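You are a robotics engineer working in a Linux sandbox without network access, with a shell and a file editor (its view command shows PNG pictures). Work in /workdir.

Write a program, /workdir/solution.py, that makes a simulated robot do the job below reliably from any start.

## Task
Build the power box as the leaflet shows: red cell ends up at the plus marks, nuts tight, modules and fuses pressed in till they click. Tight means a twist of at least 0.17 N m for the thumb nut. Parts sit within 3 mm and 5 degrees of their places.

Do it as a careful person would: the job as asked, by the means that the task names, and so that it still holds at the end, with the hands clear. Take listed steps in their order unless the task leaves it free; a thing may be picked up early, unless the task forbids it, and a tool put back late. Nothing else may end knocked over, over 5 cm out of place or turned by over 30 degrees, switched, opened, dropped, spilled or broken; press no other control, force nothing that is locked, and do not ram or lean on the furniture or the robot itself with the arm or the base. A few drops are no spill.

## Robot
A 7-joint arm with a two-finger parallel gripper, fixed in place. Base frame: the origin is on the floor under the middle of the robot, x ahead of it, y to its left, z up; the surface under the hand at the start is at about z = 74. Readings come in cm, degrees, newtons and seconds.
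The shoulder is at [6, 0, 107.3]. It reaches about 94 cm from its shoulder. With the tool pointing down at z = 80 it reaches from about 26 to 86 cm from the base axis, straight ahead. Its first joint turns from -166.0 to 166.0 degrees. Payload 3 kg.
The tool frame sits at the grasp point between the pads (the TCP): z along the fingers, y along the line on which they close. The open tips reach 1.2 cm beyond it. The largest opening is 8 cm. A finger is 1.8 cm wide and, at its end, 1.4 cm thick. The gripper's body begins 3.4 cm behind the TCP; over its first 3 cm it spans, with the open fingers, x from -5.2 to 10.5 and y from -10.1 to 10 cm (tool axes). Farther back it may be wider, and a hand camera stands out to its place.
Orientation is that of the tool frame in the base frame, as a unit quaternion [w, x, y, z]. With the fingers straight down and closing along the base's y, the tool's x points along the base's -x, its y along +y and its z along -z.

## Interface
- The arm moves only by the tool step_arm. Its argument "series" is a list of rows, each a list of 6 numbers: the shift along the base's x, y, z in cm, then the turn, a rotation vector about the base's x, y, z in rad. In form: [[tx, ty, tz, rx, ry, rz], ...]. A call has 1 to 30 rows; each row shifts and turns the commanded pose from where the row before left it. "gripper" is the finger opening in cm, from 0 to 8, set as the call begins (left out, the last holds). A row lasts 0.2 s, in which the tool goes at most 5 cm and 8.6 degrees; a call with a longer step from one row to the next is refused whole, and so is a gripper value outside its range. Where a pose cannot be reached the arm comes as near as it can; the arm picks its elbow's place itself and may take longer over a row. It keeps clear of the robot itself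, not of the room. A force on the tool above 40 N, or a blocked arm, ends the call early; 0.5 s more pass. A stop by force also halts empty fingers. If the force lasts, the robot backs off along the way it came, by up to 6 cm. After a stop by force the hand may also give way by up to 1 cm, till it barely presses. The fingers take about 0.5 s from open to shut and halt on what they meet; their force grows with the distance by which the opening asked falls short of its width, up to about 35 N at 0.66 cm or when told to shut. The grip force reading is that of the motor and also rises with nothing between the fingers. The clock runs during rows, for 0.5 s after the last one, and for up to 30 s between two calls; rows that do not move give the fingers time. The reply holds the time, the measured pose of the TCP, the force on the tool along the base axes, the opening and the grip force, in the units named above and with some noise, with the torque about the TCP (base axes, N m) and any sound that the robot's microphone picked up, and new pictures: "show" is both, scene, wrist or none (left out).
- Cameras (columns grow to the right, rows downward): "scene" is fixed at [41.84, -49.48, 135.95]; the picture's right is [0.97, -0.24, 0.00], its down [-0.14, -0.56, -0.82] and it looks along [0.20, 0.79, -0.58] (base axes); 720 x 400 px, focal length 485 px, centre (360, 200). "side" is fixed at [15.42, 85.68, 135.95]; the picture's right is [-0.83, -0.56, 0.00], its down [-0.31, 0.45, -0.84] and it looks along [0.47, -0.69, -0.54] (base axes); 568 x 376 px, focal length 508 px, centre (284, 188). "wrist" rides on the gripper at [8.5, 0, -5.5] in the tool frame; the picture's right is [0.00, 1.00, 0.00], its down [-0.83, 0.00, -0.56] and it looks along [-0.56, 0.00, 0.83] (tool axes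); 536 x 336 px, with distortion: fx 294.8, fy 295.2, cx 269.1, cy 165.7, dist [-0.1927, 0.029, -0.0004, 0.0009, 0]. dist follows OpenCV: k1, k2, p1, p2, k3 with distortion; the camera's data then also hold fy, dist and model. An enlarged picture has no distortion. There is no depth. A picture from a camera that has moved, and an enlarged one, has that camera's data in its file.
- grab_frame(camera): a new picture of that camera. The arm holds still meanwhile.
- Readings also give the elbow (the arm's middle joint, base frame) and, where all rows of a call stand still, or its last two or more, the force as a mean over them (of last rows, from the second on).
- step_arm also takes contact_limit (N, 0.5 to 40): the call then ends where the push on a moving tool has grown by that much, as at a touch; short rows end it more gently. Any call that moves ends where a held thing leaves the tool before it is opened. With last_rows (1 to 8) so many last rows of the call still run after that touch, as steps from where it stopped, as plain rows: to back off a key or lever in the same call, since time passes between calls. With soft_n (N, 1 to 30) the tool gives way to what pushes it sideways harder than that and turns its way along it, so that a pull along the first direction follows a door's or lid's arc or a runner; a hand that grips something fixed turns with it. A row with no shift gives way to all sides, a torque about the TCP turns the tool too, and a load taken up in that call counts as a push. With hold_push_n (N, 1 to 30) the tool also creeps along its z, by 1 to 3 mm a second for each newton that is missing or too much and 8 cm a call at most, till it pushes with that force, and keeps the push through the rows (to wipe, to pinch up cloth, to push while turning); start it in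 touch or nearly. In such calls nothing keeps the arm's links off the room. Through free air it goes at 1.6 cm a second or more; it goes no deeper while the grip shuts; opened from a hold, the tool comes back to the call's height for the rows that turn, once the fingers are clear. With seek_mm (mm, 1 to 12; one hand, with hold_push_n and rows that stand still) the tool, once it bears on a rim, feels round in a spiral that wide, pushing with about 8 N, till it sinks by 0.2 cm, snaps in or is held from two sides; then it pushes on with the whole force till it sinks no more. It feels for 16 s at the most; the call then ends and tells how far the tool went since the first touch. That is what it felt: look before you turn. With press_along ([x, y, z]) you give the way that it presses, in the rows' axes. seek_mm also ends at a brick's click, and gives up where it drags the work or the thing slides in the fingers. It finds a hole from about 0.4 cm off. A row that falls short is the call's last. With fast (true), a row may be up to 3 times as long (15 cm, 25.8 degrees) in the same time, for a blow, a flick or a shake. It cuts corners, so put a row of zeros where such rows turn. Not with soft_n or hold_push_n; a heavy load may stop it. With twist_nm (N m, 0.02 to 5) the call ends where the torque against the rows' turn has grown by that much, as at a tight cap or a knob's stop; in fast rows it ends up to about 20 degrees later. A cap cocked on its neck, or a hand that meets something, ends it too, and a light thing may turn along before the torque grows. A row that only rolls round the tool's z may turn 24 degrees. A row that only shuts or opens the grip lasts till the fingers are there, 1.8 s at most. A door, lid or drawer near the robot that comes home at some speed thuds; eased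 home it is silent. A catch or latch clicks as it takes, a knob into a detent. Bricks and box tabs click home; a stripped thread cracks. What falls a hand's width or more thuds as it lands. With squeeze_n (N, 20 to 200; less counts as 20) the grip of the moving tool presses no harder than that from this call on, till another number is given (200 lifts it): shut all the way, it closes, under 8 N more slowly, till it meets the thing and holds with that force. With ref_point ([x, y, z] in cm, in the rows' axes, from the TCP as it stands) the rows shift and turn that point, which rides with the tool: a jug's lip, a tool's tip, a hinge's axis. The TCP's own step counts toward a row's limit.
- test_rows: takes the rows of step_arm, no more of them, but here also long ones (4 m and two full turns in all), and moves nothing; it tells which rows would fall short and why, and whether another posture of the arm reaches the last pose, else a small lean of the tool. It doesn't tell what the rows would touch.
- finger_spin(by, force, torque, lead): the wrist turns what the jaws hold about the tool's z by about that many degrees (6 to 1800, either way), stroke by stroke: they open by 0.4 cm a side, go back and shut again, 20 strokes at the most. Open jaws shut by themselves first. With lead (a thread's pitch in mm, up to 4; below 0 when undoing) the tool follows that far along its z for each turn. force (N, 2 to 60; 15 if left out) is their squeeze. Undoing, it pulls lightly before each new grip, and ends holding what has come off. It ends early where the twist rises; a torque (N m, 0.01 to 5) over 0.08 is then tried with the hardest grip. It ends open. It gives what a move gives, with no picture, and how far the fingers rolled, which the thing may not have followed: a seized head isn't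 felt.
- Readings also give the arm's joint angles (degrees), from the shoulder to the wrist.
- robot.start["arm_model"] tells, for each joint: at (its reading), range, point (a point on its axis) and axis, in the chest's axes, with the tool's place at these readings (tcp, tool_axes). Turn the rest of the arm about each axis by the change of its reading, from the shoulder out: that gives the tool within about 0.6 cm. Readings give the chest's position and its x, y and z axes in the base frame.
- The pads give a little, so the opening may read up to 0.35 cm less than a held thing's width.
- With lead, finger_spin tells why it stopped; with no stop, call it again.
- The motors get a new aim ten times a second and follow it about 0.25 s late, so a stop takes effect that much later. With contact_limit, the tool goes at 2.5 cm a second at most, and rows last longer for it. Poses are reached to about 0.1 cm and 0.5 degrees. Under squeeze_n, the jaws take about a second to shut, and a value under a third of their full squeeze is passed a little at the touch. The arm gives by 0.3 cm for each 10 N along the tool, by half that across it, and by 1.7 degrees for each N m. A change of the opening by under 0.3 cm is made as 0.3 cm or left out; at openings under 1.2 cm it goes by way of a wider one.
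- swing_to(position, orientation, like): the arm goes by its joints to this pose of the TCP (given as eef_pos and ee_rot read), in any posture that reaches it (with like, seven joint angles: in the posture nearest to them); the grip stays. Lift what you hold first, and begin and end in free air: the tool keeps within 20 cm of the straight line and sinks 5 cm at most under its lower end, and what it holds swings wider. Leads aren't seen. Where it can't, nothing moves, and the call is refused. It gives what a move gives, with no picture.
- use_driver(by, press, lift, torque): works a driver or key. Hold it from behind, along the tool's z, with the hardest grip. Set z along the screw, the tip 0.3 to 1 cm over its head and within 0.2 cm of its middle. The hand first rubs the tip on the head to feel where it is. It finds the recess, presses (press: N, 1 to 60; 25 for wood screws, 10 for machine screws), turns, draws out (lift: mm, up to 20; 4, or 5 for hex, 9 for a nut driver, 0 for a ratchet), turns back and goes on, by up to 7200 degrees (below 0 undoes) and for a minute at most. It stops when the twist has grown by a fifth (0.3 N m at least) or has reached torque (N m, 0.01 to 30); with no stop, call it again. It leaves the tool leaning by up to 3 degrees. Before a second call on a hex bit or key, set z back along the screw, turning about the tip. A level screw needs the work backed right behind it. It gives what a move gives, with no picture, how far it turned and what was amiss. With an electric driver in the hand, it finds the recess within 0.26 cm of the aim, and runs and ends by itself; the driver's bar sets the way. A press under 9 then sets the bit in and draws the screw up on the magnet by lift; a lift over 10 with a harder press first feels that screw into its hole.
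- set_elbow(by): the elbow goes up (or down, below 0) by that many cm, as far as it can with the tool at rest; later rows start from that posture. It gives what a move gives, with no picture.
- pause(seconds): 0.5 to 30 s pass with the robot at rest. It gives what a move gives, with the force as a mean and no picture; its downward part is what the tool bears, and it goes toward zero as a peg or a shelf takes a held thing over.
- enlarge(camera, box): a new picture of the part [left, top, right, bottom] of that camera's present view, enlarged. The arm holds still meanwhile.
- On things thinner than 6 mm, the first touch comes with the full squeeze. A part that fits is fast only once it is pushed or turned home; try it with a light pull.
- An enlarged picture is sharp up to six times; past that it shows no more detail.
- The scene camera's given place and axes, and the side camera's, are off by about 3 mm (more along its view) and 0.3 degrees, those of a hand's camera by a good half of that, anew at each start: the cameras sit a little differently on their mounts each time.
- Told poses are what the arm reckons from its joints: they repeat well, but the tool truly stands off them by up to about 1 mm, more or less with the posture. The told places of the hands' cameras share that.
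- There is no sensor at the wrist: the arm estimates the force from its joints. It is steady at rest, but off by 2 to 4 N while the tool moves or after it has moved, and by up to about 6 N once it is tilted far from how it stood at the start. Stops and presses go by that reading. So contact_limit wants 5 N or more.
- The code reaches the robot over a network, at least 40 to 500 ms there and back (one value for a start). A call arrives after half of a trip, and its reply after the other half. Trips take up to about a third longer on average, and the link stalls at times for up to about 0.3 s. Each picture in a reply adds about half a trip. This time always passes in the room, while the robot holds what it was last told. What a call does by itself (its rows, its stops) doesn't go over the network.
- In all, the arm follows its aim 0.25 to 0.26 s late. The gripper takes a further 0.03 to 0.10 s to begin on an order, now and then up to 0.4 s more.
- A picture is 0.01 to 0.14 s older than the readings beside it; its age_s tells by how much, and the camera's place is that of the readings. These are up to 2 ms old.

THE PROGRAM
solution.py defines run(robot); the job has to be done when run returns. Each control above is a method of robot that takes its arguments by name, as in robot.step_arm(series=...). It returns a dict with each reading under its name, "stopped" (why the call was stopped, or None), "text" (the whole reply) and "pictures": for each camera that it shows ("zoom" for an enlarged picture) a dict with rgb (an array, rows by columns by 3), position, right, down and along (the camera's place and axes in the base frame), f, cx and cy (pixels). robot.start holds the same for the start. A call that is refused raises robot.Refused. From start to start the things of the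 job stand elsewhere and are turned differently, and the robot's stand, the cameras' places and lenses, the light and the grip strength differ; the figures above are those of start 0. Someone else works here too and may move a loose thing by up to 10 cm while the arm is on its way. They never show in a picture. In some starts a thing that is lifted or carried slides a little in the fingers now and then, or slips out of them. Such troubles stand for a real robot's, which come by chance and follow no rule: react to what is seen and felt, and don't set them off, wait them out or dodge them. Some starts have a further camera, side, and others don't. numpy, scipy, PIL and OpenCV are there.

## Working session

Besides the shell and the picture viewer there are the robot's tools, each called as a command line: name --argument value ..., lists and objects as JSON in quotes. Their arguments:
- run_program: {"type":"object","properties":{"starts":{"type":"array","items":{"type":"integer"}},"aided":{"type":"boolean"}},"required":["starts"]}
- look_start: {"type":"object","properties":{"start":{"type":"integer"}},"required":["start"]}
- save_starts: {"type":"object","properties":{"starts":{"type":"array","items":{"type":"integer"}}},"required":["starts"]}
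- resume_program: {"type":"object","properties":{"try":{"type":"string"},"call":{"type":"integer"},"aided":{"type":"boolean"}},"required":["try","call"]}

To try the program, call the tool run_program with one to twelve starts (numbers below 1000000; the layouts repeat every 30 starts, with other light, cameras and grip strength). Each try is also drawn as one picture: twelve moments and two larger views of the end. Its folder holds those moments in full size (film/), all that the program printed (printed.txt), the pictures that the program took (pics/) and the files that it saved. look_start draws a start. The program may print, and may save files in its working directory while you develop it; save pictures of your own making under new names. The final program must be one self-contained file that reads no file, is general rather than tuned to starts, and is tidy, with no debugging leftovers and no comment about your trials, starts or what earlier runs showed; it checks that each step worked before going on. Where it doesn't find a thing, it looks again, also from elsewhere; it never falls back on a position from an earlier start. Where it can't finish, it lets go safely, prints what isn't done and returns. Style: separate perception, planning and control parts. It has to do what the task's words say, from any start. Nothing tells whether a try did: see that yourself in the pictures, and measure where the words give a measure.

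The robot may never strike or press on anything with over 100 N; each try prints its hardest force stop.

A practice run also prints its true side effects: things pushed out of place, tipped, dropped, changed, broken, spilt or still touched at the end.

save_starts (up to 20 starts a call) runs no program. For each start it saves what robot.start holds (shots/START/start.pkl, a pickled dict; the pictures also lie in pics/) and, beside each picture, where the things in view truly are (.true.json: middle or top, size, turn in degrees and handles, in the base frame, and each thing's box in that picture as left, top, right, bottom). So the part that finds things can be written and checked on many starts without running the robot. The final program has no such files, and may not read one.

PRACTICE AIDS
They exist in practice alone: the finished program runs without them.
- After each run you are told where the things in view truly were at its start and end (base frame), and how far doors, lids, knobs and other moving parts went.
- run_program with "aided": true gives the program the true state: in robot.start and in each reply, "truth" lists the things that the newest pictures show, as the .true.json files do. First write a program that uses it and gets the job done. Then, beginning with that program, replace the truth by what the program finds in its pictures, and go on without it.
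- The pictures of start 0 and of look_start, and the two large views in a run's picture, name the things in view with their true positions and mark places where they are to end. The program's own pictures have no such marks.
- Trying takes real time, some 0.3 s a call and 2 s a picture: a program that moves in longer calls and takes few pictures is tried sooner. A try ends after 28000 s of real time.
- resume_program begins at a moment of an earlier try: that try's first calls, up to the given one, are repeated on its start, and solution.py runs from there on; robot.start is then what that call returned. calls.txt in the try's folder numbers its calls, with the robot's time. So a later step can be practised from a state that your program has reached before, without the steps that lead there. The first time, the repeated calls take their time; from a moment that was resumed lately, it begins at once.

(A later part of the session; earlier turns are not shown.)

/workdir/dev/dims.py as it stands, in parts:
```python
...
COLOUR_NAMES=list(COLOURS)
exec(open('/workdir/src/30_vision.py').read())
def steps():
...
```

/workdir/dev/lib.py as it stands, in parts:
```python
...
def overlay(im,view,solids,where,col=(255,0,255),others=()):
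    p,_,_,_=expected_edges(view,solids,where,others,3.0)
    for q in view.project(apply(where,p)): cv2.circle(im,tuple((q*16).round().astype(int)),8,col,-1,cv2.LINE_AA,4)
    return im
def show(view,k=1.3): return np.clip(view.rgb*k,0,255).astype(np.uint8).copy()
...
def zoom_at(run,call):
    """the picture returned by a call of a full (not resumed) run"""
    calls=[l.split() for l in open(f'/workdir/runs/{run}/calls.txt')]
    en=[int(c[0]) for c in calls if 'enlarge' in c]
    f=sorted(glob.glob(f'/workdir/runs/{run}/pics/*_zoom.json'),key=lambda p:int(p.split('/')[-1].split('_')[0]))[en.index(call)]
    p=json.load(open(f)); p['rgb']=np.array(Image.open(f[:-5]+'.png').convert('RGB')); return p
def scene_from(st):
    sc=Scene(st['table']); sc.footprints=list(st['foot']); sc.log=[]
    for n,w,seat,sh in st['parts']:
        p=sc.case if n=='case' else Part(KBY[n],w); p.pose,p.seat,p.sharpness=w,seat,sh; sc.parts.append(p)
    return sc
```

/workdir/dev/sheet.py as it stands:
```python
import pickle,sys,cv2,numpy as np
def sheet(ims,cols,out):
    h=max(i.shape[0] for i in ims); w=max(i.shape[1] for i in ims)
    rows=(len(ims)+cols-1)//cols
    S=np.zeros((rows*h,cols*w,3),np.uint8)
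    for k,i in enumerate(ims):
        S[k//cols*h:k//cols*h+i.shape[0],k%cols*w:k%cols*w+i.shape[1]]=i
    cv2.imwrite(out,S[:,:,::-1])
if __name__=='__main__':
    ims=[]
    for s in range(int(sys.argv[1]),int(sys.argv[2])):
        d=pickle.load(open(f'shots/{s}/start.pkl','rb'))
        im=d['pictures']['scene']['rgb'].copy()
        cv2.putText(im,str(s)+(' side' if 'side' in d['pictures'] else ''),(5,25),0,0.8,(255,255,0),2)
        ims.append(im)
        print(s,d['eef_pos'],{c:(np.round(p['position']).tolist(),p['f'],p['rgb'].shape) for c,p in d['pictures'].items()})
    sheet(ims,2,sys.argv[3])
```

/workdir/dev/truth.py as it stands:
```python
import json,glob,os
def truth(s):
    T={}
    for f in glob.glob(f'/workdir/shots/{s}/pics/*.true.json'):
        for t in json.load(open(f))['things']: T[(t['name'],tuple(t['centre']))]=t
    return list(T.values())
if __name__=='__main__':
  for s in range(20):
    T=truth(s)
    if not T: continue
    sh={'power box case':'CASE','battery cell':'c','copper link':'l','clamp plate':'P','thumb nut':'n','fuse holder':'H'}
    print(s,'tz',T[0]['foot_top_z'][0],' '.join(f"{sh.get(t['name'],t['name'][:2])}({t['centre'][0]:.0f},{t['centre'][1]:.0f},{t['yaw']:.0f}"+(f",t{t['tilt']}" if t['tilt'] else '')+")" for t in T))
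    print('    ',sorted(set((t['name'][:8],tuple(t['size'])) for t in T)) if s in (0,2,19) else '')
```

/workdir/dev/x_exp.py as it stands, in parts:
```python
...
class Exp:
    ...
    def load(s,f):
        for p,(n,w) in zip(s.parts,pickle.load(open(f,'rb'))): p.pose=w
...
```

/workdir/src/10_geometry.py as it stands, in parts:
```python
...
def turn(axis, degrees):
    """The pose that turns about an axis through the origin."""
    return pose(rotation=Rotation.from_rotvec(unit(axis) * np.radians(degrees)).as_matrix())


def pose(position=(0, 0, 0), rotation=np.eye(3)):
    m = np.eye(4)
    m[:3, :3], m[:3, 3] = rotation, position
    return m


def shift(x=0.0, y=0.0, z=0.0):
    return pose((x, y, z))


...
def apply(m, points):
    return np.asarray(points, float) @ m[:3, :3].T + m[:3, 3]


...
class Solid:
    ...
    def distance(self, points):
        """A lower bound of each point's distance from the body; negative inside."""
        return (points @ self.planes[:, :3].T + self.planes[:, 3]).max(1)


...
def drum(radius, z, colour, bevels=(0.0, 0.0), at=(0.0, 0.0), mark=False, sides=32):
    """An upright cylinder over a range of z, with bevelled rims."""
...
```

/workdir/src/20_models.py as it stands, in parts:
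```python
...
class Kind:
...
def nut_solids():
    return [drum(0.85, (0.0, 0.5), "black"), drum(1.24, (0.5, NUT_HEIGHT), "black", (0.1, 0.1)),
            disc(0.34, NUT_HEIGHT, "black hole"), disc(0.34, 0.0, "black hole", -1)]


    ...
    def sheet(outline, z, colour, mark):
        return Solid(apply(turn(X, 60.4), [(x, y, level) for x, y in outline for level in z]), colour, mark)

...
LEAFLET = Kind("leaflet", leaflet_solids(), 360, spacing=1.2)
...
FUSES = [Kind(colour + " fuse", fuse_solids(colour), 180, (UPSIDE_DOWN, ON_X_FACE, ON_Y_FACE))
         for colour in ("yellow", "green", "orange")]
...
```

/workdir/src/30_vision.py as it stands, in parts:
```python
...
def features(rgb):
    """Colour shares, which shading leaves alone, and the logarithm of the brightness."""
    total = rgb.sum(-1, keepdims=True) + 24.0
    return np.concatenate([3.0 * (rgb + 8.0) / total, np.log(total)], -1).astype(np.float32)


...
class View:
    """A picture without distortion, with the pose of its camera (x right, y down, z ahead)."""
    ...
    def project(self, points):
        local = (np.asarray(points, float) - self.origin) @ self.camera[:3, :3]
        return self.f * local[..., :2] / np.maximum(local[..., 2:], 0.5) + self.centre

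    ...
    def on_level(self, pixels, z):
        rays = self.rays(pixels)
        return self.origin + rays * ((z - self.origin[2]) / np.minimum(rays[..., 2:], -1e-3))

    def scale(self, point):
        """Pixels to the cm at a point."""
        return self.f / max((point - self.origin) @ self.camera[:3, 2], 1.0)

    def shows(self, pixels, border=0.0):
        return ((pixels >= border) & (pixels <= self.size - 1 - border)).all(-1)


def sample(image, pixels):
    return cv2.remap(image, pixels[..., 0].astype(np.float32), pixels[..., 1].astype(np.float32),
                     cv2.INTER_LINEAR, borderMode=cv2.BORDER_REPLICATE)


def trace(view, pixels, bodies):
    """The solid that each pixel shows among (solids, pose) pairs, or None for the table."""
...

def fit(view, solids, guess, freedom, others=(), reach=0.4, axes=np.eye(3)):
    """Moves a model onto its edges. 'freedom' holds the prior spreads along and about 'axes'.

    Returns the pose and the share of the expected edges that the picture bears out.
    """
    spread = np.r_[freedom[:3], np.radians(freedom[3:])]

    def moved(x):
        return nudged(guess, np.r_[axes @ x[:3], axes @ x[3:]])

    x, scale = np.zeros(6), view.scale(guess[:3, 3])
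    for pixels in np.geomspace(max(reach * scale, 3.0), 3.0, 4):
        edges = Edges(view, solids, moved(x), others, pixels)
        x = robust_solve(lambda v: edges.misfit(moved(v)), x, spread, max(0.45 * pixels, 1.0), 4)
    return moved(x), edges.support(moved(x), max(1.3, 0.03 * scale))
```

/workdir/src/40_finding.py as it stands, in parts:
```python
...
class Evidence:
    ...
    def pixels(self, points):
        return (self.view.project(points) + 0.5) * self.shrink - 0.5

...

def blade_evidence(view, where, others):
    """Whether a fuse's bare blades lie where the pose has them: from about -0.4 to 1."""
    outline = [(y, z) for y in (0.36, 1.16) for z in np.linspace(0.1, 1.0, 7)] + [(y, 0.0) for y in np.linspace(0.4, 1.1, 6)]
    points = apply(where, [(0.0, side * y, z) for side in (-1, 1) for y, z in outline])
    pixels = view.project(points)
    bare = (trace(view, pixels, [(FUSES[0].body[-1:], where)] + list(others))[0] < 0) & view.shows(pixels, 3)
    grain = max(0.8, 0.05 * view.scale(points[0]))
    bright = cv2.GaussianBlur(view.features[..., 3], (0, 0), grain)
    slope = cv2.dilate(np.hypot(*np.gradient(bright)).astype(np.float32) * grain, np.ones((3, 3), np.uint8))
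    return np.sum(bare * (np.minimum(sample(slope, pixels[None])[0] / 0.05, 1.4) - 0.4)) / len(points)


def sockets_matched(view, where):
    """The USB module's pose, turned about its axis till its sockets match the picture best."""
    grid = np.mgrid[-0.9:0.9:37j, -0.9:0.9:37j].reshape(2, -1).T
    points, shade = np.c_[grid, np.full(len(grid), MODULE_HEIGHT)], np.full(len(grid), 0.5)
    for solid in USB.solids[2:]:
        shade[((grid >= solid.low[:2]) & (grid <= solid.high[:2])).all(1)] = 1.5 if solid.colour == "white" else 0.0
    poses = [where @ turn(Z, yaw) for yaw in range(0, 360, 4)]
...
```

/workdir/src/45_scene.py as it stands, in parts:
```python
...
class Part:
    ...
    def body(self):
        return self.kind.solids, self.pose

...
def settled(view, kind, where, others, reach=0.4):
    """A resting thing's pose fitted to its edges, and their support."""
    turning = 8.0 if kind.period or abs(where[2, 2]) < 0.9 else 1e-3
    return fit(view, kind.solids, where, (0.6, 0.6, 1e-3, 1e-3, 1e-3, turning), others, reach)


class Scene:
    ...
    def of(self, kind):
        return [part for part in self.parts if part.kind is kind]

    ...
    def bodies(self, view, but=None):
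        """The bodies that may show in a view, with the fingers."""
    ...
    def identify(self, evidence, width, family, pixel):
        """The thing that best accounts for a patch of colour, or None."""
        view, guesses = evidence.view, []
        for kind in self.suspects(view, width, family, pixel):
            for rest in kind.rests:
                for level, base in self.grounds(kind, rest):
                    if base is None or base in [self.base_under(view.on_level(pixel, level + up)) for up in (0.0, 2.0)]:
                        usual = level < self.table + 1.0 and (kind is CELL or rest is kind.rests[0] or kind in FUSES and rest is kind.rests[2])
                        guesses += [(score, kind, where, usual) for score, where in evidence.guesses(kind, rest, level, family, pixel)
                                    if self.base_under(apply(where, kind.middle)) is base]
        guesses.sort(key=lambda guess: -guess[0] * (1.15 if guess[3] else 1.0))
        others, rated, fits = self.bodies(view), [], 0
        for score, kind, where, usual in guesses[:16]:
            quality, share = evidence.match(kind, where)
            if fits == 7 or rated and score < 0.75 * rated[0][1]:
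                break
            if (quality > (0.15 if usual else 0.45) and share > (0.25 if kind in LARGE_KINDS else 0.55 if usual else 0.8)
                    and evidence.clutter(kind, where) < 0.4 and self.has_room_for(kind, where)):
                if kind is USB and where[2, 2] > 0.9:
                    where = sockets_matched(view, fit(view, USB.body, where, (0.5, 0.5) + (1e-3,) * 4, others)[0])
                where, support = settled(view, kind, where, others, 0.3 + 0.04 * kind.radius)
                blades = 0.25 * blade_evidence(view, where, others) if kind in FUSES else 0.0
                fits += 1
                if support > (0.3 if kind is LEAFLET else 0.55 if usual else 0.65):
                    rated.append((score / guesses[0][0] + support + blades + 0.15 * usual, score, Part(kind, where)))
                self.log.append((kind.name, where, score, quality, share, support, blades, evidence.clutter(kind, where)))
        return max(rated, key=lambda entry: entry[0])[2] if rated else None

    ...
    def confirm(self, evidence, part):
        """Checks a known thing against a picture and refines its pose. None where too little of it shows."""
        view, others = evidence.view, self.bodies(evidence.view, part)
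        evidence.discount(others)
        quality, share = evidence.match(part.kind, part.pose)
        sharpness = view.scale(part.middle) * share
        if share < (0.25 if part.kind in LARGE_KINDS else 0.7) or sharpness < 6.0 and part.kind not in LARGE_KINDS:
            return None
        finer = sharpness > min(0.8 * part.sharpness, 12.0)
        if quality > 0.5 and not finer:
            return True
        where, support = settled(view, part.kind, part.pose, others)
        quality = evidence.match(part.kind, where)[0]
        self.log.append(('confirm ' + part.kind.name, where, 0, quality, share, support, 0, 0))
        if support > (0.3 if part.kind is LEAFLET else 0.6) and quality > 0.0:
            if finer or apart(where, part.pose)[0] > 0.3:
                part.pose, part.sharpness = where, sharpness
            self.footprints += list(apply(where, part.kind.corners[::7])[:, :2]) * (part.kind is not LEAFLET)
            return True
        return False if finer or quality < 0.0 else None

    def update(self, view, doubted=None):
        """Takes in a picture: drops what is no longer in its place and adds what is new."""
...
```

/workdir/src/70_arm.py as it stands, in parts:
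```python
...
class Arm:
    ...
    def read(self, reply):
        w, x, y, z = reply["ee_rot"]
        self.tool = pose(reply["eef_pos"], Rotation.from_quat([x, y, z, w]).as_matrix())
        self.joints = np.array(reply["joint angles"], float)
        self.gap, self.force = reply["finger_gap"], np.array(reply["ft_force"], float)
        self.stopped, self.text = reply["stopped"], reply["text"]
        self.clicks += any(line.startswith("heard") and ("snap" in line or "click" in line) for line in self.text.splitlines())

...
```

View /workdir/view/a.png

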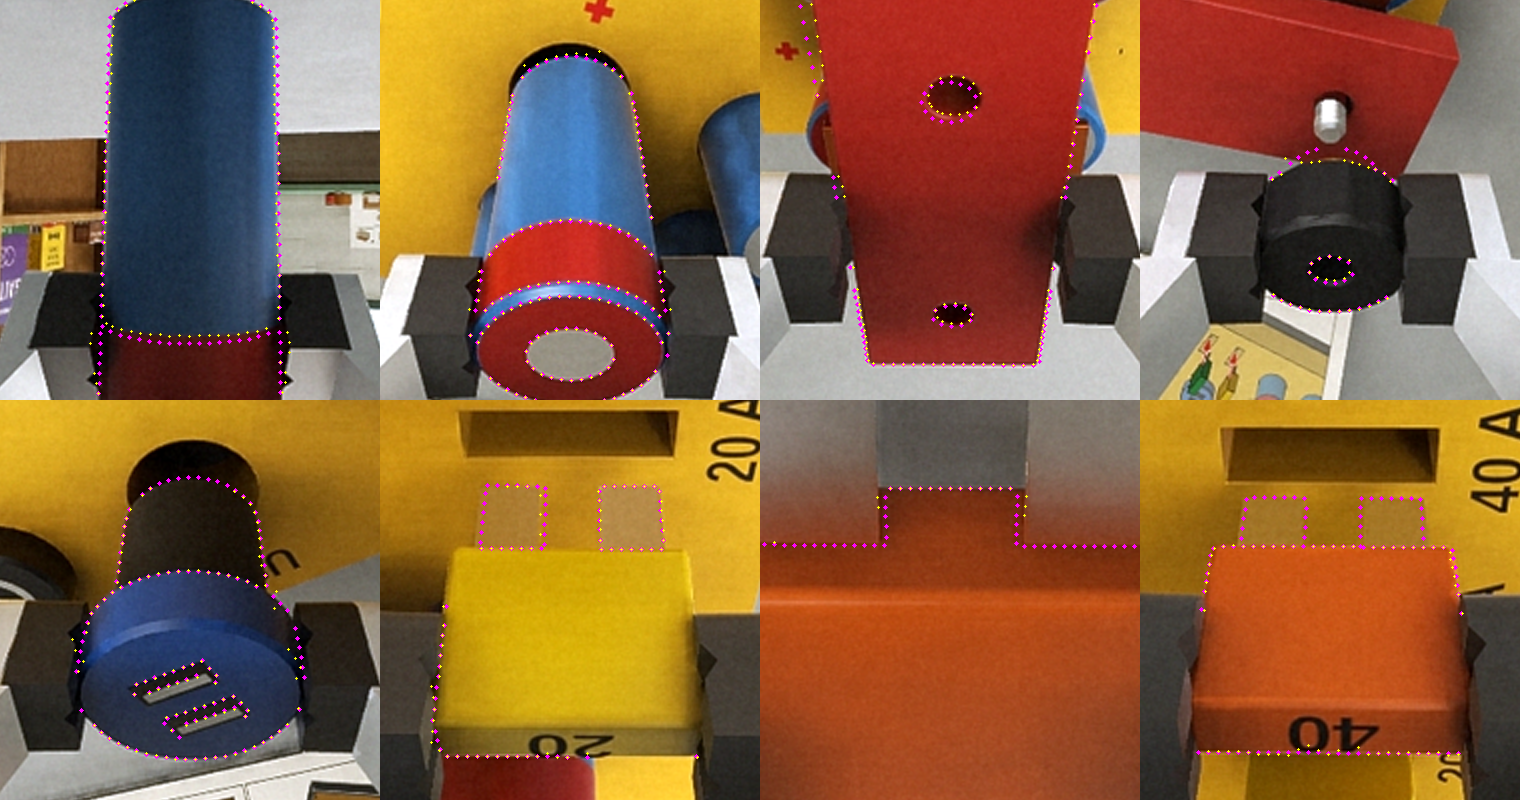

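```bash
cd /workdir; cat > /tmp/ed.py <<'EOF'
def rep(f,a,b,n=1):
    s=open('/workdir/'+f).read()
    assert s.count(a)>=1,(f,a)
    assert n==0 or s.count(a)==n,(f,a,s.count(a))
    open('/workdir/'+f,'w').write(s.replace(a,b))
EOF
cp /tmp/ed.py dev/ed.py; python3 - <<'EOF'
exec(open('/workdir/dev/ed.py').read())
rep('src/20_models.py','drum(0.85, (0.0, 0.5), "black")','drum(0.7, (0.0, 0.5), "unknown")')
rep('src/30_vision.py','def fit(view, solids, guess, freedom, others=(), reach=0.4, axes=np.eye(3)):','def fit(view, solids, guess, freedom, others=(), reach=0.4, axes=np.eye(3), within=0.045):')
rep('src/30_vision.py','Returns the pose and the share of the expected edges that the picture bears out.','Returns the pose and the share of the expected edges that the picture shows within a distance.')
rep('src/30_vision.py','max(1.3, 0.03 * scale))','max(1.3, within * scale))')
rep('src/45_scene.py','''    return fit(view, kind.solids, where, (0.6, 0.6, 1e-3, 1e-3, 1e-3, turning), others, reach)
''','''    where, support = fit(view, kind.solids, where, (0.6, 0.6, 1e-3, 1e-3, 1e-3, turning), others, reach, within=0.07)
    return blades_matched(view, where, others) if kind in FUSES else where, support
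''')
rep('src/40_finding.py','''    return np.sum(bare * (np.minimum(sample(slope, pixels[None])[0] / 0.05, 1.4) - 0.4)) / len(points)
''','''    evidence = np.sum(bare * (np.minimum(sample(slope, pixels[None])[0] / 0.05, 1.4) - 0.4)) / len(points)
    if where[2, 2] < -0.9:
        tips = points[:, 2] > points[:, 2].max() - 0.01
        across = sample(view.rgb, view.project([points[tips] + x * where[:3, 0] for x in (-0.08, 0.0, 0.08)]))
        pale = (across.min(-1) > np.maximum(0.5 * across.max(-1), 45.0)).any(0)
        evidence += np.mean(~bare[tips] * np.where(pale, 1.0, -0.4))
    return evidence


def blades_matched(view, where, others):
    """A lying fuse's pose, turned end for end if its blades show on the other side of its body."""
    middle = apply(where, FUSES[0].body[-1].vertices.mean(0))
    other = shift(*middle) @ turn(Z, 180) @ shift(*-middle) @ where
    lying = abs(where[2, 2]) < 0.5
    return other if lying and blade_evidence(view, other, others) > blade_evidence(view, where, others) + 0.1 else where
''')
rep('src/45_scene.py','blades = 0.25 * blade_evidence','blades = 0.4 * blade_evidence')
EOF
cat > /tmp/a.py <<'EOF'
exec(open('/workdir/dev/lib.py').read())
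run='027_start0'
en=[int(l.split()[0]) for l in open(f'runs/{run}/calls.txt') if 'enlarge' in l]
sts=sorted(int(f[-8:-4]) for f in glob.glob(f'runs/{run}/state*.pkl'))
for c in [c for c in en if c>300 and c<470]:
    st=pickle.load(open(f'runs/{run}/state{max(s for s in sts if s<c):04d}.pkl','rb')); sc=scene_from(st)
    v=View(zoom_at(run,c),8.0,st['gain'],st['mount'])
    if glob.glob(f'runs/{run}/hold{c:04d}.pkl'): continue
    sc.parts=[p for p in sc.parts if p.kind not in FUSES or p.seat is not None]
    sc.update(v)
    print(c,round(v.scale(v.on_level(v.size/2,74))),[(p.kind.name[0],p.middle.round(1).tolist(),np.round(p.pose[2,:3]).tolist()) for p in sc.parts if p.kind in FUSES and p.seat is None],
      [(l[0][0],round(l[1][2,2]),round(float(l[2]),1),round(l[5],2),round(l[6],2)) for l in sc.log if l[0] in [f.name for f in FUSES]][:4])
EOF
python3 /tmp/a.py
```

```text
304 13 [('o', [65.3, -2.0, 74.4], [-1.0, -0.0, -0.0]), ('y', [56.0, -5.2, 76.0], [0.0, -0.0, 1.0])] [('o', 0, 7.0, np.float64(1.0), np.float32(0.14)), ('o', 0, 6.8, np.float64(1.0), np.float32(0.14)), ('y', 1, 3.3, np.float64(1.0), np.float32(0.0)), ('y', 1, 3.3, np.float64(1.0), np.float32(0.0))]
305 36 [('y', [56.0, -5.2, 76.0], [0.0, -0.0, 1.0])] [('y', 1, 3.3, np.float64(1.0), np.float64(0.0)), ('y', -1, 3.2, np.float64(0.51), np.float64(-0.16)), ('y', 0, 2.9, np.float64(0.62), np.float64(0.07)), ('y', 0, 2.8, np.float64(0.35), np.float64(0.05))]
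308 56 [('y', [56.0, -5.2, 76.0], [-0.0, 0.0, 1.0])] [('y', 1, 5.7, np.float64(1.0), np.float64(0.0)), ('y', 1, 5.7, np.float64(1.0), np.float64(0.0)), ('y', 1, 5.7, np.float64(1.0), np.float64(0.0)), ('y', 0, 6.3, np.float64(0.44), np.float64(0.0))]
330 13 [('o', [65.3, -1.9, 74.4], [-1.0, -0.0, -0.0]), ('g', [72.7, -7.8, 74.4], [-1.0, 0.0, 0.0])] [('o', 0, 6.9, np.float64(0.97), np.float32(0.18)), ('o', 0, 6.8, np.float64(0.97), np.float32(0.19)), ('g', 0, 5.8, np.float64(0.96), np.float32(0.26)), ('g', 0, 5.8, np.float64(0.88), np.float32(0.27))]
331 45 [('o', [65.4, -1.9, 74.4], [-1.0, -0.0, -0.0])] [('o', 0, 6.9, np.float64(0.79), np.float64(0.26)), ('o', 0, 6.9, np.float64(0.81), np.float64(0.26))]
334 54 [('o', [65.3, -2.1, 74.4], [-1.0, 0.0, -0.0])] [('o', 0, 6.8, np.float64(0.83), np.float64(0.3)), ('o', 0, 6.5, np.float64(0.96), np.float64(0.3)), ('o', -1, 5.6, np.float64(0.31), np.float64(0.01)), ('o', -1, 5.5, np.float64(0.32), np.float64(0.0))]
347 13 [('o', [66.1, -2.2, 74.4], [-1.0, -0.0, -0.0]), ('g', [72.7, -7.9, 74.4], [-1.0, -0.0, 0.0])] [('o', 0, 7.1, np.float64(0.96), np.float32(0.34)), ('o', 0, 7.0, np.float64(0.97), np.float32(0.34)), ('g', 0, 6.2, np.float64(0.88), np.float32(0.28)), ('g', 0, 5.9, np.float64(0.96), np.float32(0.27))]
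348 34 [('o', [66.1, -2.2, 74.4], [-1.0, -0.0, -0.0])] [('o', 0, 7.1, np.float64(1.0), np.float64(0.39)), ('o', 0, 6.9, np.float64(1.0), np.float64(0.39))]
351 84 [('o', [66.6, -3.2, 74.4], [-1.0, 0.0, -0.0])] [('o', 0, 5.4, np.float64(0.73), np.float64(0.26)), ('o', 0, 5.4, np.float64(1.0), np.float64(0.26)), ('o', 0, 4.5, np.float64(0.27), np.float64(-0.01)), ('o', 0, 4.4, np.float64(0.49), np.float64(-0.04))]
364 13 [('g', [72.6, -7.9, 74.4], [-1.0, 0.0, 0.0]), ('o', [66.1, -1.9, 75.6], [-0.0, -0.0, 1.0])] [('g', 0, 6.0, np.float64(0.96), np.float32(0.27)), ('g', 0, 5.8, np.float64(0.88), np.float32(0.28)), ('g', 1, 4.8, np.float64(0.63), np.float32(0.2)), ('g', 1, 4.8, np.float64(0.74), np.float32(0.2))]
365 37 [('o', [66.0, -1.9, 75.6], [-0.0, -0.0, 1.0])] [('o', 1, 3.3, np.float64(0.7), np.float64(0.0)), ('o', -1, 3.3, np.float64(0.6), np.float64(-0.15)), ('o', 0, 3.0, np.float64(0.56), np.float64(0.01)), ('o', 0, 2.9, np.float64(0.67), np.float64(-0.02))]
368 68 [('o', [66.0, -2.0, 75.6], [0.0, -0.0, 1.0])] [('o', 0, 6.8, np.float64(0.39), np.float64(0.09)), ('o', 0, 6.6, np.float64(0.38), np.float64(0.02)), ('o', 0, 6.6, np.float64(0.38), np.float64(0.02)), ('o', 0, 6.0, np.float64(0.54), np.float64(0.05))]
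393 13 [('g', [72.7, -7.9, 74.4], [-1.0, 0.0, -0.0])] [('g', 0, 6.7, np.float64(1.0), np.float32(0.3)), ('g', 0, 6.5, np.float64(1.0), np.float32(0.3))]
394 32 [('g', [72.7, -7.9, 74.4], [-1.0, -0.0, -0.0])] [('g', 0, 6.7, np.float64(0.74), np.float64(0.35)), ('g', 0, 6.7, np.float64(0.83), np.float64(0.35))]
396 13 [('g', [72.7, -7.9, 74.4], [-1.0, -0.0, -0.0])] [('g', 0, 6.8, np.float64(0.93), np.float32(0.31)), ('g', 0, 6.8, np.float64(0.93), np.float32(0.31))]
397 41 [('g', [72.7, -7.9, 74.4], [-1.0, 0.0, 0.0])] [('g', 0, 6.6, np.float64(0.8), np.float64(0.35)), ('g', 0, 6.6, np.float64(0.82), np.float64(0.35))]
399 13 [('g', [72.7, -7.8, 74.4], [-1.0, 0.0, -0.0])] [('g', 0, 6.7, np.float64(0.96), np.float32(0.36)), ('g', 0, 6.5, np.float64(1.0), np.float32(0.36))]
400 33 [('g', [72.7, -7.8, 74.4], [-1.0, -0.0, -0.0])] [('g', 0, 6.8, np.float64(0.89), np.float64(0.4)), ('g', 0, 6.3, np.float64(0.9), np.float64(0.4))]
402 13 [('g', [72.7, -7.9, 74.4], [-1.0, -0.0, 0.0])] [('g', 0, 6.6, np.float64(0.97), np.float32(0.39)), ('g', 0, 6.5, np.float64(0.96), np.float32(0.39))]
403 33 [('g', [72.7, -7.9, 74.4], [-1.0, -0.0, -0.0])] [('g', 0, 6.6, np.float64(0.99), np.float64(0.4)), ('g', 0, 6.4, np.float64(1.0), np.float64(0.4))]
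405 13 [('g', [72.7, -7.9, 74.4], [-1.0, -0.0, -0.0])] [('g', 0, 6.7, np.float64(0.87), np.float32(0.4)), ('g', 0, 6.2, np.float64(0.85), np.float32(0.4))]
406 37 [('g', [72.7, -7.9, 74.4], [-1.0, -0.0, 0.0])] [('g', 0, 6.7, np.float64(0.78), np.float64(0.3)), ('g', 0, 6.4, np.float64(0.78), np.float64(0.29))]
408 10 [('g', [72.8, -7.8, 74.4], [-1.0, -0.0, -0.0])] [('g', 0, 6.6, np.float64(1.0), np.float32(0.28)), ('g', 0, 6.6, np.float64(0.95), np.float32(0.28)), ('g', 0, 6.5, np.float64(1.0), np.float32(0.28))]
410 13 [('g', [72.7, -7.9, 74.4], [-1.0, 0.0, 0.0])] [('g', 0, 6.7, np.float64(0.93), np.float32(0.29)), ('g', 0, 6.7, np.float64(0.92), np.float32(0.29))]
411 33 [('g', [72.7, -7.9, 74.4], [-1.0, 0.0, -0.0])] [('g', 0, 6.7, np.float64(0.99), np.float64(0.34)), ('g', 0, 6.6, np.float64(0.99), np.float64(0.34))]
413 13 [('g', [72.7, -7.9, 74.4], [-1.0, 0.0, -0.0])] [('g', 0, 6.6, np.float64(0.92), np.float32(0.32)), ('g', 0, 6.4, np.float64(1.0), np.float32(0.32))]
414 37 [('g', [72.7, -7.9, 74.4], [-1.0, -0.0, -0.0])] [('g', 0, 6.8, np.float64(0.86), np.float64(0.39)), ('g', 0, 6.3, np.float64(0.82), np.float64(0.35))]
416 13 [('g', [72.7, -7.9, 74.4], [-1.0, 0.0, -0.0])] [('g', 0, 6.8, np.float64(0.97), np.float32(0.34)), ('g', 0, 6.7, np.float64(0.97), np.float32(0.34))]
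417 40 [('g', [72.7, -7.9, 74.4], [-1.0, -0.0, -0.0])] [('g', 0, 6.8, np.float64(0.8), np.float64(0.37)), ('g', 0, 6.7, np.float64(0.82), np.float64(0.37))]
420 52 [('g', [72.7, -8.0, 74.4], [-1.0, -0.0, -0.0])] [('g', 0, 6.9, np.float64(1.0), np.float64(0.39)), ('g', 0, 6.8, np.float64(1.0), np.float64(0.39)), ('g', 0, 6.4, np.float64(1.0), np.float64(0.39))]
432 13 [] [('g', -1, 3.0, np.float64(0.59), np.float64(0.4)), ('g', 1, 2.2, np.float64(0.5), np.float32(0.0)), ('g', 0, 2.2, np.float64(0.47), np.float32(0.22)), ('g', 0, 2.1, np.float64(0.5), np.float32(0.23))]
434 9 [('g', [71.9, -9.9, 75.6], [-0.0, 0.0, -1.0])] [('g', -1, 2.7, np.float64(0.94), np.float64(0.4)), ('g', 1, 2.3, np.float64(0.81), np.float32(0.0)), ('g', 0, 2.6, np.float64(0.92), np.float32(0.17)), ('g', 0, 2.4, np.float64(0.64), np.float32(0.27))]
436 13 [] [('g', 1, 1.2, np.float64(0.41), np.float32(0.0))]
437 62 [] [('g', -1, 2.8, np.float64(0.54), np.float64(0.4)), ('g', 0, 2.2, np.float64(0.48), np.float64(0.1)), ('g', 0, 2.2, np.float64(0.46), np.float64(0.1)), ('g', 0, 2.0, np.float64(0.46), np.float64(0.1))]
439 9 [('g', [71.9, -9.9, 75.6], [-0.0, 0.0, -1.0])] [('g', 1, 2.5, np.float64(0.75), np.float32(0.0)), ('g', -1, 2.7, np.float64(0.88), np.float64(0.4)), ('g', 0, 2.7, np.float64(0.54), np.float32(0.23)), ('g', 0, 2.5, np.float64(0.64), np.float32(0.27))]
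441 13 [('g', [72.0, -9.9, 75.6], [-0.0, 0.0, -1.0])] [('g', -1, 2.9, np.float64(0.83), np.float64(0.35)), ('g', 0, 2.7, np.float64(0.47), np.float32(0.26)), ('g', 1, 2.3, np.float64(0.5), np.float32(0.0)), ('g', 0, 2.6, np.float64(0.53), np.float32(0.11))]
442 41 [] [('g', 1, 2.6, np.float64(0.49), np.float64(0.0)), ('g', 0, 2.9, np.float64(0.4), np.float64(0.04)), ('g', -1, 2.8, np.float64(0.58), np.float64(0.4)), ('g', 0, 2.7, np.float64(0.41), np.float64(0.04))]
444 9 [('g', [71.9, -9.9, 75.6], [-0.0, 0.0, -1.0])] [('g', 1, 2.4, np.float64(0.81), np.float32(0.0)), ('g', -1, 2.7, np.float64(0.88), np.float64(0.4)), ('g', 0, 2.4, np.float64(0.62), np.float32(0.28)), ('g', 0, 2.3, np.float64(0.71), np.float32(0.18))]
446 13 [('g', [71.9, -9.9, 75.6], [0.0, 0.0, -1.0])] [('g', -1, 3.0, np.float64(0.8), np.float64(0.35)), ('g', 0, 2.7, np.float64(0.47), np.float32(0.16)), ('g', 0, 2.7, np.float64(0.55), np.float32(0.2)), ('g', 1, 2.3, np.float64(0.45), np.float32(0.0))]
447 41 [] [('g', 1, 2.5, np.float64(0.45), np.float64(0.0)), ('g', -1, 2.9, np.float64(0.57), np.float64(0.4)), ('g', 0, 2.8, np.float64(0.44), np.float64(0.08)), ('g', 0, 2.8, np.float64(0.47), np.float64(0.09))]
449 9 [('g', [72.0, -9.9, 75.6], [-0.0, 0.0, -1.0])] [('g', -1, 2.8, np.float64(0.94), np.float64(0.4)), ('g', 0, 2.5, np.float64(0.71), np.float32(0.25)), ('g', 0, 2.4, np.float64(0.69), np.float32(0.17))]
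451 13 [] [('g', -1, 1.8, np.float64(0.5), np.float64(0.4)), ('g', 1, 1.3, np.float64(0.41), np.float32(0.0))]
453 9 [('g', [72.0, -9.8, 75.6], [-0.0, 0.0, -1.0])] [('g', -1, 2.7, np.float64(0.82), np.float64(0.35)), ('g', 0, 2.4, np.float64(0.64), np.float32(0.27)), ('g', 0, 2.4, np.float64(0.85), np.float32(0.16)), ('g', 1, 2.0, np.float64(0.88), np.float32(0.0))]
455 13 [('g', [71.8, -9.7, 75.6], [0.0, 0.0, -1.0])] [('g', -1, 2.5, np.float64(0.67), np.float64(0.4))]
457 13 [('g', [72.1, -9.6, 75.6], [-0.0, 0.0, 1.0])] [('g', 1, 0.9, np.float64(0.64), np.float32(0.0))]
458 48 [] [('g', -1, 2.8, np.float64(0.48), np.float64(0.4)), ('g', 1, 1.9, np.float64(0.47), np.float64(0.0)), ('g', 0, 2.2, np.float64(0.43), np.float64(0.14)), ('g', 0, 2.0, np.float64(0.42), np.float64(0.19))]
460 9 [('g', [71.9, -9.9, 75.6], [-0.0, 0.0, -1.0])] [('g', 1, 2.5, np.float64(0.81), np.float32(0.0)), ('g', -1, 2.7, np.float64(1.0), np.float64(0.4)), ('g', 0, 2.6, np.float64(0.62), np.float32(0.24)), ('g', 0, 2.4, np.float64(0.79), np.float32(0.18))]
462 13 [('g', [71.9, -9.9, 75.6], [0.0, 0.0, -1.0])] [('g', 1, 2.5, np.float64(0.86), np.float32(0.0)), ('g', -1, 2.7, np.float64(1.0), np.float64(0.41)), ('g', 0, 2.6, np.float64(0.84), np.float32(0.08)), ('g', 0, 2.5, np.float64(0.84), np.float32(0.22))]
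463 40 [('g', [72.1, -9.8, 75.6], [-0.0, -0.0, -1.0])] [('g', -1, 2.9, np.float64(0.8), np.float64(0.31)), ('g', 1, 2.4, np.float64(0.79), np.float64(0.0)), ('g', 0, 2.7, np.float64(0.88), np.float64(0.06)), ('g', 0, 2.6, np.float64(0.83), np.float64(0.06))]
465 13 [] [('g', -1, 2.3, np.float64(0.55), np.float64(0.4)), ('g', 0, 1.9, np.float64(0.55), np.float32(0.25)), ('g', 0, 1.8, np.float64(0.53), np.float32(0.24)), ('g', 1, 1.4, np.float64(0.5), np.float32(0.0))]
466 49 [] [('g', -1, 2.9, np.float64(0.37), np.float64(0.4)), ('g', 1, 2.2, np.float64(0.45), np.float64(0.0)), ('g', 0, 2.4, np.float64(0.43), np.float64(0.16)), ('g', 0, 2.3, np.float64(0.44), np.float64(0.06))]
468 9 [('g', [72.0, -9.9, 75.6], [-0.0, 0.0, -1.0])] [('g', 1, 2.3, np.float64(0.88), np.float32(0.0)), ('g', -1, 2.6, np.float64(0.94), np.float64(0.4)), ('g', 0, 2.5, np.float64(0.92), np.float32(0.19)), ('g', 0, 2.5, np.float64(0.71), np.float32(0.25))]
```

```bash
cd /workdir; cat > /tmp/a.py <<'EOF'
exec(open('/workdir/dev/lib.py').read())
run='027_start0'; ims=[]
sts=sorted(int(f[-8:-4]) for f in glob.glob(f'runs/{run}/state*.pkl'))
for c in (351,365,368,420):
    st=pickle.load(open(f'runs/{run}/state{max(s for s in sts if s<c):04d}.pkl','rb')); sc=scene_from(st)
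    v=View(zoom_at(run,c),4.9,st['gain'],st['mount']); part=sc.of(FUSES[2 if c<400 else 1])[0]
    oth=sc.bodies(v,part); w,s=fit(v,part.kind.solids,part.pose,(0.6,0.6,1e-3,1e-3,1e-3,8),oth,within=.07)
    m=apply(w,FUSES[0].body[-1].vertices.mean(0)); o=shift(*m)@turn(Z,180)@shift(*-m)@w
    print(c,s,blade_evidence(v,w,oth),blade_evidence(v,o,oth))
    im=show(v)
    for ww,col in((w,(255,0,255)),(o,(0,255,255))):
        for q in v.project(apply(ww,[(0,sd*y,z) for sd in(-1,1) for y in (.36,1.16) for z in np.linspace(0,1,7)])): cv2.circle(im,tuple(q.round().astype(int)),2,col,-1)
    ims.append(overlay(im,v,part.kind.solids,w,others=oth))
sheet(ims,2,'view/a.png')
EOF
python3 /tmp/a.py
```

```text
351 1.0 0.09315722131921991 0.6621280799052278
365 0.696969696969697 0.0 0.0
368 1.0 0.2681154368363552 0.268106106100651
420 1.0 0.9710638559863544 -0.09595200758748121
```

View /workdir/view/a.png

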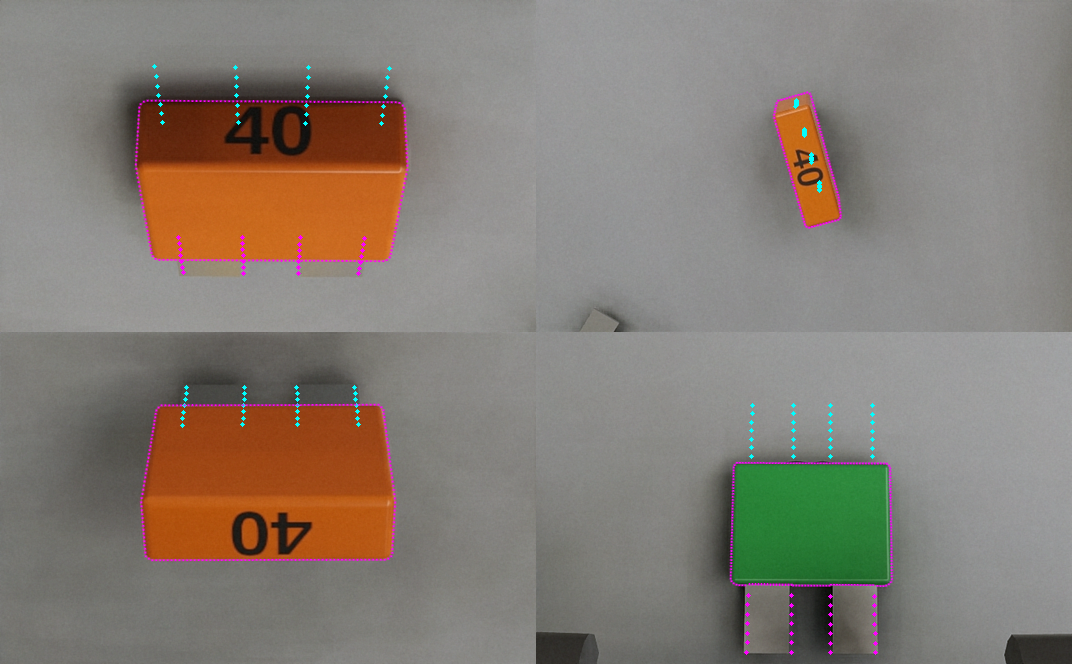

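```bash
cd /workdir; python3 - <<'EOF'
exec(open('/workdir/dev/ed.py').read())
s=open('src/40_finding.py').read()
a=s.index('def blade_evidence'); b=s.index('def blades_matched')
s=s[:a]+'''def blade_evidence(view, where, others):
    """Whether a fuse's bare blades lie where the pose has them: from about -0.4 to 1."""
    sides = [(0.0, side * y, z) for side in (-1, 1) for y in (0.36, 1.16) for z in np.linspace(0.1, 0.9, 7)]
    tips = [(0.0, side * y, 0.0) for side in (-1, 1) for y in np.linspace(0.45, 1.05, 6)]
    across = np.array([Y] * len(sides) + [Z] * len(tips)) * max(0.1, 1.2 / view.scale(where[:3, 3]))
    pixels = view.project(apply(where, [sides + tips + k * across for k in (-3, -1, 1, 3)]))
    hit = trace(view, pixels.reshape(-1, 2), [(FUSES[0].body[-1:], where)] + list(others))[0].reshape(4, -1)
    bare = ((hit < 0) & view.shows(pixels, 3)).all(0)
    a, b, c, d = sample(view.features[..., 3], pixels)
    evidence = np.mean(bare * (np.minimum(np.abs(c - b - (d - a) / 3) / 0.04, 1.4) - 0.4))
    if where[2, 2] < -0.9:
        colours = sample(view.rgb, view.project(apply(where, [tips + x * X for x in (-0.08, 0.0, 0.08)])))
        pale = (colours.min(-1) > np.maximum(0.5 * colours.max(-1), 45.0)).any(0)
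        evidence += np.mean((hit[1, len(sides):] == 0) * np.where(pale, 1.0, -0.4))
    return evidence


'''+s[b:]
open('src/40_finding.py','w').write(s)
rep('src/45_scene.py','if support > (0.3 if kind is LEAFLET else 0.55 if usual else 0.65):','if support + blades > (0.3 if kind is LEAFLET else 0.55 if usual else 0.7):')
rep('src/45_scene.py','if support > (0.3 if part.kind is LEAFLET else 0.6) and quality > 0.0:','if support > (0.3 if part.kind is LEAFLET else 0.5) and quality > 0.0:')
EOF
python3 /tmp/a.py
cat > /tmp/b.py <<'EOF'
exec(open('/workdir/dev/lib.py').read())
run='027_start0'
en=[int(l.split()[0]) for l in open(f'runs/{run}/calls.txt') if 'enlarge' in l]
sts=sorted(int(f[-8:-4]) for f in glob.glob(f'runs/{run}/state*.pkl'))
for c in [c for c in en if c>300 and c<470 or c<20 and c>12]:
    st=pickle.load(open(f'runs/{run}/state{max(s for s in sts if s<c):04d}.pkl','rb')); sc=scene_from(st)
    v=View(zoom_at(run,c),8.0,st['gain'],st['mount'])
    if glob.glob(f'runs/{run}/hold{c:04d}.pkl'): continue
    sc.parts=[p for p in sc.parts if p.kind not in FUSES or p.seat is not None]
    sc.update(v); o=[]
    for p in sc.parts:
        if p.kind in FUSES and p.seat is None:
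            w=p.pose; m=apply(w,FUSES[0].body[-1].vertices.mean(0)); oth=sc.bodies(v,p)
            o.append(f"{p.kind.name[0]} {p.middle.round(1)[:2].tolist()} {round(w[2,2])} {blade_evidence(v,w,oth):.2f}/{blade_evidence(v,shift(*m)@turn(Z,180)@shift(*-m)@w,oth):.2f}")
    print(c,round(v.scale(v.on_level(v.size/2,74))),*o,end=' | ')
EOF
python3 /tmp/b.py; python3 dev/t_det.py 0,3,6,8,12,13,18 | grep ' 5 '
```

```text
351 1.0 0.06816312 0.099213816
365 0.696969696969697 0.0 0.0
368 1.0 0.51788825 0.51788825
420 1.0 0.7 -0.24369717
13 9 o [65.2, -1.9] 0 0.93/-0.07 g [72.5, -7.8] 0 0.67/-0.16 | 15 9 | 17 9 | 19 9 o [65.2, -2.0] 0 0.44/-0.14 y [56.0, -5.2] 1 0.00/0.00 | 304 13 o [65.3, -2.0] 0 0.51/-0.26 y [56.0, -5.2] 1 0.00/0.00 | 305 36 y [56.0, -5.2] 1 0.00/0.00 | 308 56 y [56.0, -5.2] 1 0.00/0.00 | 330 13 o [65.3, -1.9] 0 0.76/-0.24 g [72.7, -7.8] 0 0.76/-0.19 | 331 45 o [65.4, -1.9] 0 0.79/-0.22 | 334 54 o [65.3, -2.1] 0 0.87/-0.09 | 347 13 o [66.1, -2.2] 0 0.99/-0.24 g [72.7, -7.9] 0 0.81/-0.22 | 348 34 o [66.1, -2.2] 0 1.00/-0.17 | 351 84 o [66.1, -2.2] 0 0.07/0.10 | 364 13 g [72.6, -7.9] 0 0.85/-0.19 o [66.1, -1.9] 1 0.00/0.00 | 365 37 o [66.0, -1.9] 1 0.00/0.00 | 368 68 o [66.0, -2.0] 1 0.52/0.52 | 393 13 g [72.7, -7.9] 0 1.00/-0.24 | 394 32 g [72.7, -7.9] 0 0.99/-0.20 | 396 13 g [72.7, -7.9] 0 0.98/-0.23 | 397 41 g [72.7, -7.9] 0 0.99/-0.14 | 399 13 g [72.7, -7.8] 0 1.00/-0.30 | 400 33 g [72.7, -7.8] 0 1.00/-0.19 | 402 13 g [72.7, -7.9] 0 1.00/-0.20 | 403 33 g [72.7, -7.9] 0 1.00/-0.17 | 405 13 g [72.7, -7.9] 0 1.00/-0.26 | 406 37 g [72.7, -7.9] 0 1.00/-0.19 | 408 10 g [72.8, -7.8] 0 0.95/-0.24 | 410 13 g [72.7, -7.9] 0 0.94/-0.26 | 411 33 g [72.7, -7.9] 0 0.99/-0.19 | 413 13 g [72.7, -7.9] 0 1.00/-0.29 | 414 37 g [72.7, -7.9] 0 1.00/-0.18 | 416 13 g [72.7, -7.9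] 0 0.98/-0.21 | 417 40 g [72.7, -7.9] 0 0.99/-0.16 | 420 52 g [72.7, -8.0] 0 0.70/-0.25 | 432 13 g [71.9, -9.7] -1 1.00/1.00 | 434 9 g [71.9, -9.9] -1 1.00/1.00 | 436 13 | 437 62 g [71.9, -9.8] -1 1.00/1.00 | 439 9 g [71.9, -9.9] -1 1.00/1.00 | 441 13 g [72.0, -9.9] -1 1.00/1.00 | 442 41 g [71.9, -9.9] -1 1.00/1.00 | 444 9 g [71.9, -9.9] -1 1.00/1.00 | 446 13 g [71.9, -9.9] -1 1.00/1.00 | 447 41 g [71.9, -9.9] -1 1.00/1.00 | 449 9 g [72.0, -9.9] -1 1.00/1.00 | 451 13 g [72.0, -10.1] -1 1.00/1.00 | 453 9 g [72.0, -9.8] -1 0.88/0.88 | 455 13 g [71.8, -9.7] -1 1.00/1.00 | 457 13 g [72.1, -9.6] 1 0.00/0.00 | 458 48 g [71.9, -9.9] -1 1.00/1.00 | 460 9 g [71.9, -9.9] -1 1.00/1.00 | 462 13 g [71.9, -9.9] -1 1.00/1.00 | 463 40 g [72.1, -9.8] -1 0.77/0.77 | 465 13 g [72.0, -10.0] -1 1.00/1.00 | 466 49 g [72.1, -10.1] -1 1.00/1.00 | 468 9 g [72.0, -9.9] -1 1.00/1.00 | 0 5 0.8 missing [] ['EXTRA thumb nut[[51.0, 34.0, 75.0], [51.0, 23.0, 75.0], [38.0, -50.0, 75.0]]']
3 5 1.7 missing [] []
6 5 0.3 missing [] []
8 5 0.3 missing [] []
12 5 0.7 missing [] ['BAD case d0.41 tilt 0/0 dy 0', 'BAD cell d0.46 tilt 90/90 dy 0', 'BAD copper link d0.43 tilt 0/0 dy 0', 'BAD yellow fuse d0.45 tilt 90/90 dy 0', 'BAD green fuse d0.51 tilt 90/90 dy 0', 'BAD orange fuse d0.42 tilt 90/90 dy 0']
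13 5 1.7 missing [] ['BAD green fuse d0.45 tilt 90/90 dy 0', 'BAD usb module d0.20 tilt 0/0 dy -6', 'EXTRA thumb nut[[64.0, 29.0, 75.0], [51.0, 12.0, 75.0], [38.0, -50.0, 75.0]]']
18 5 0.4 missing [] []
```

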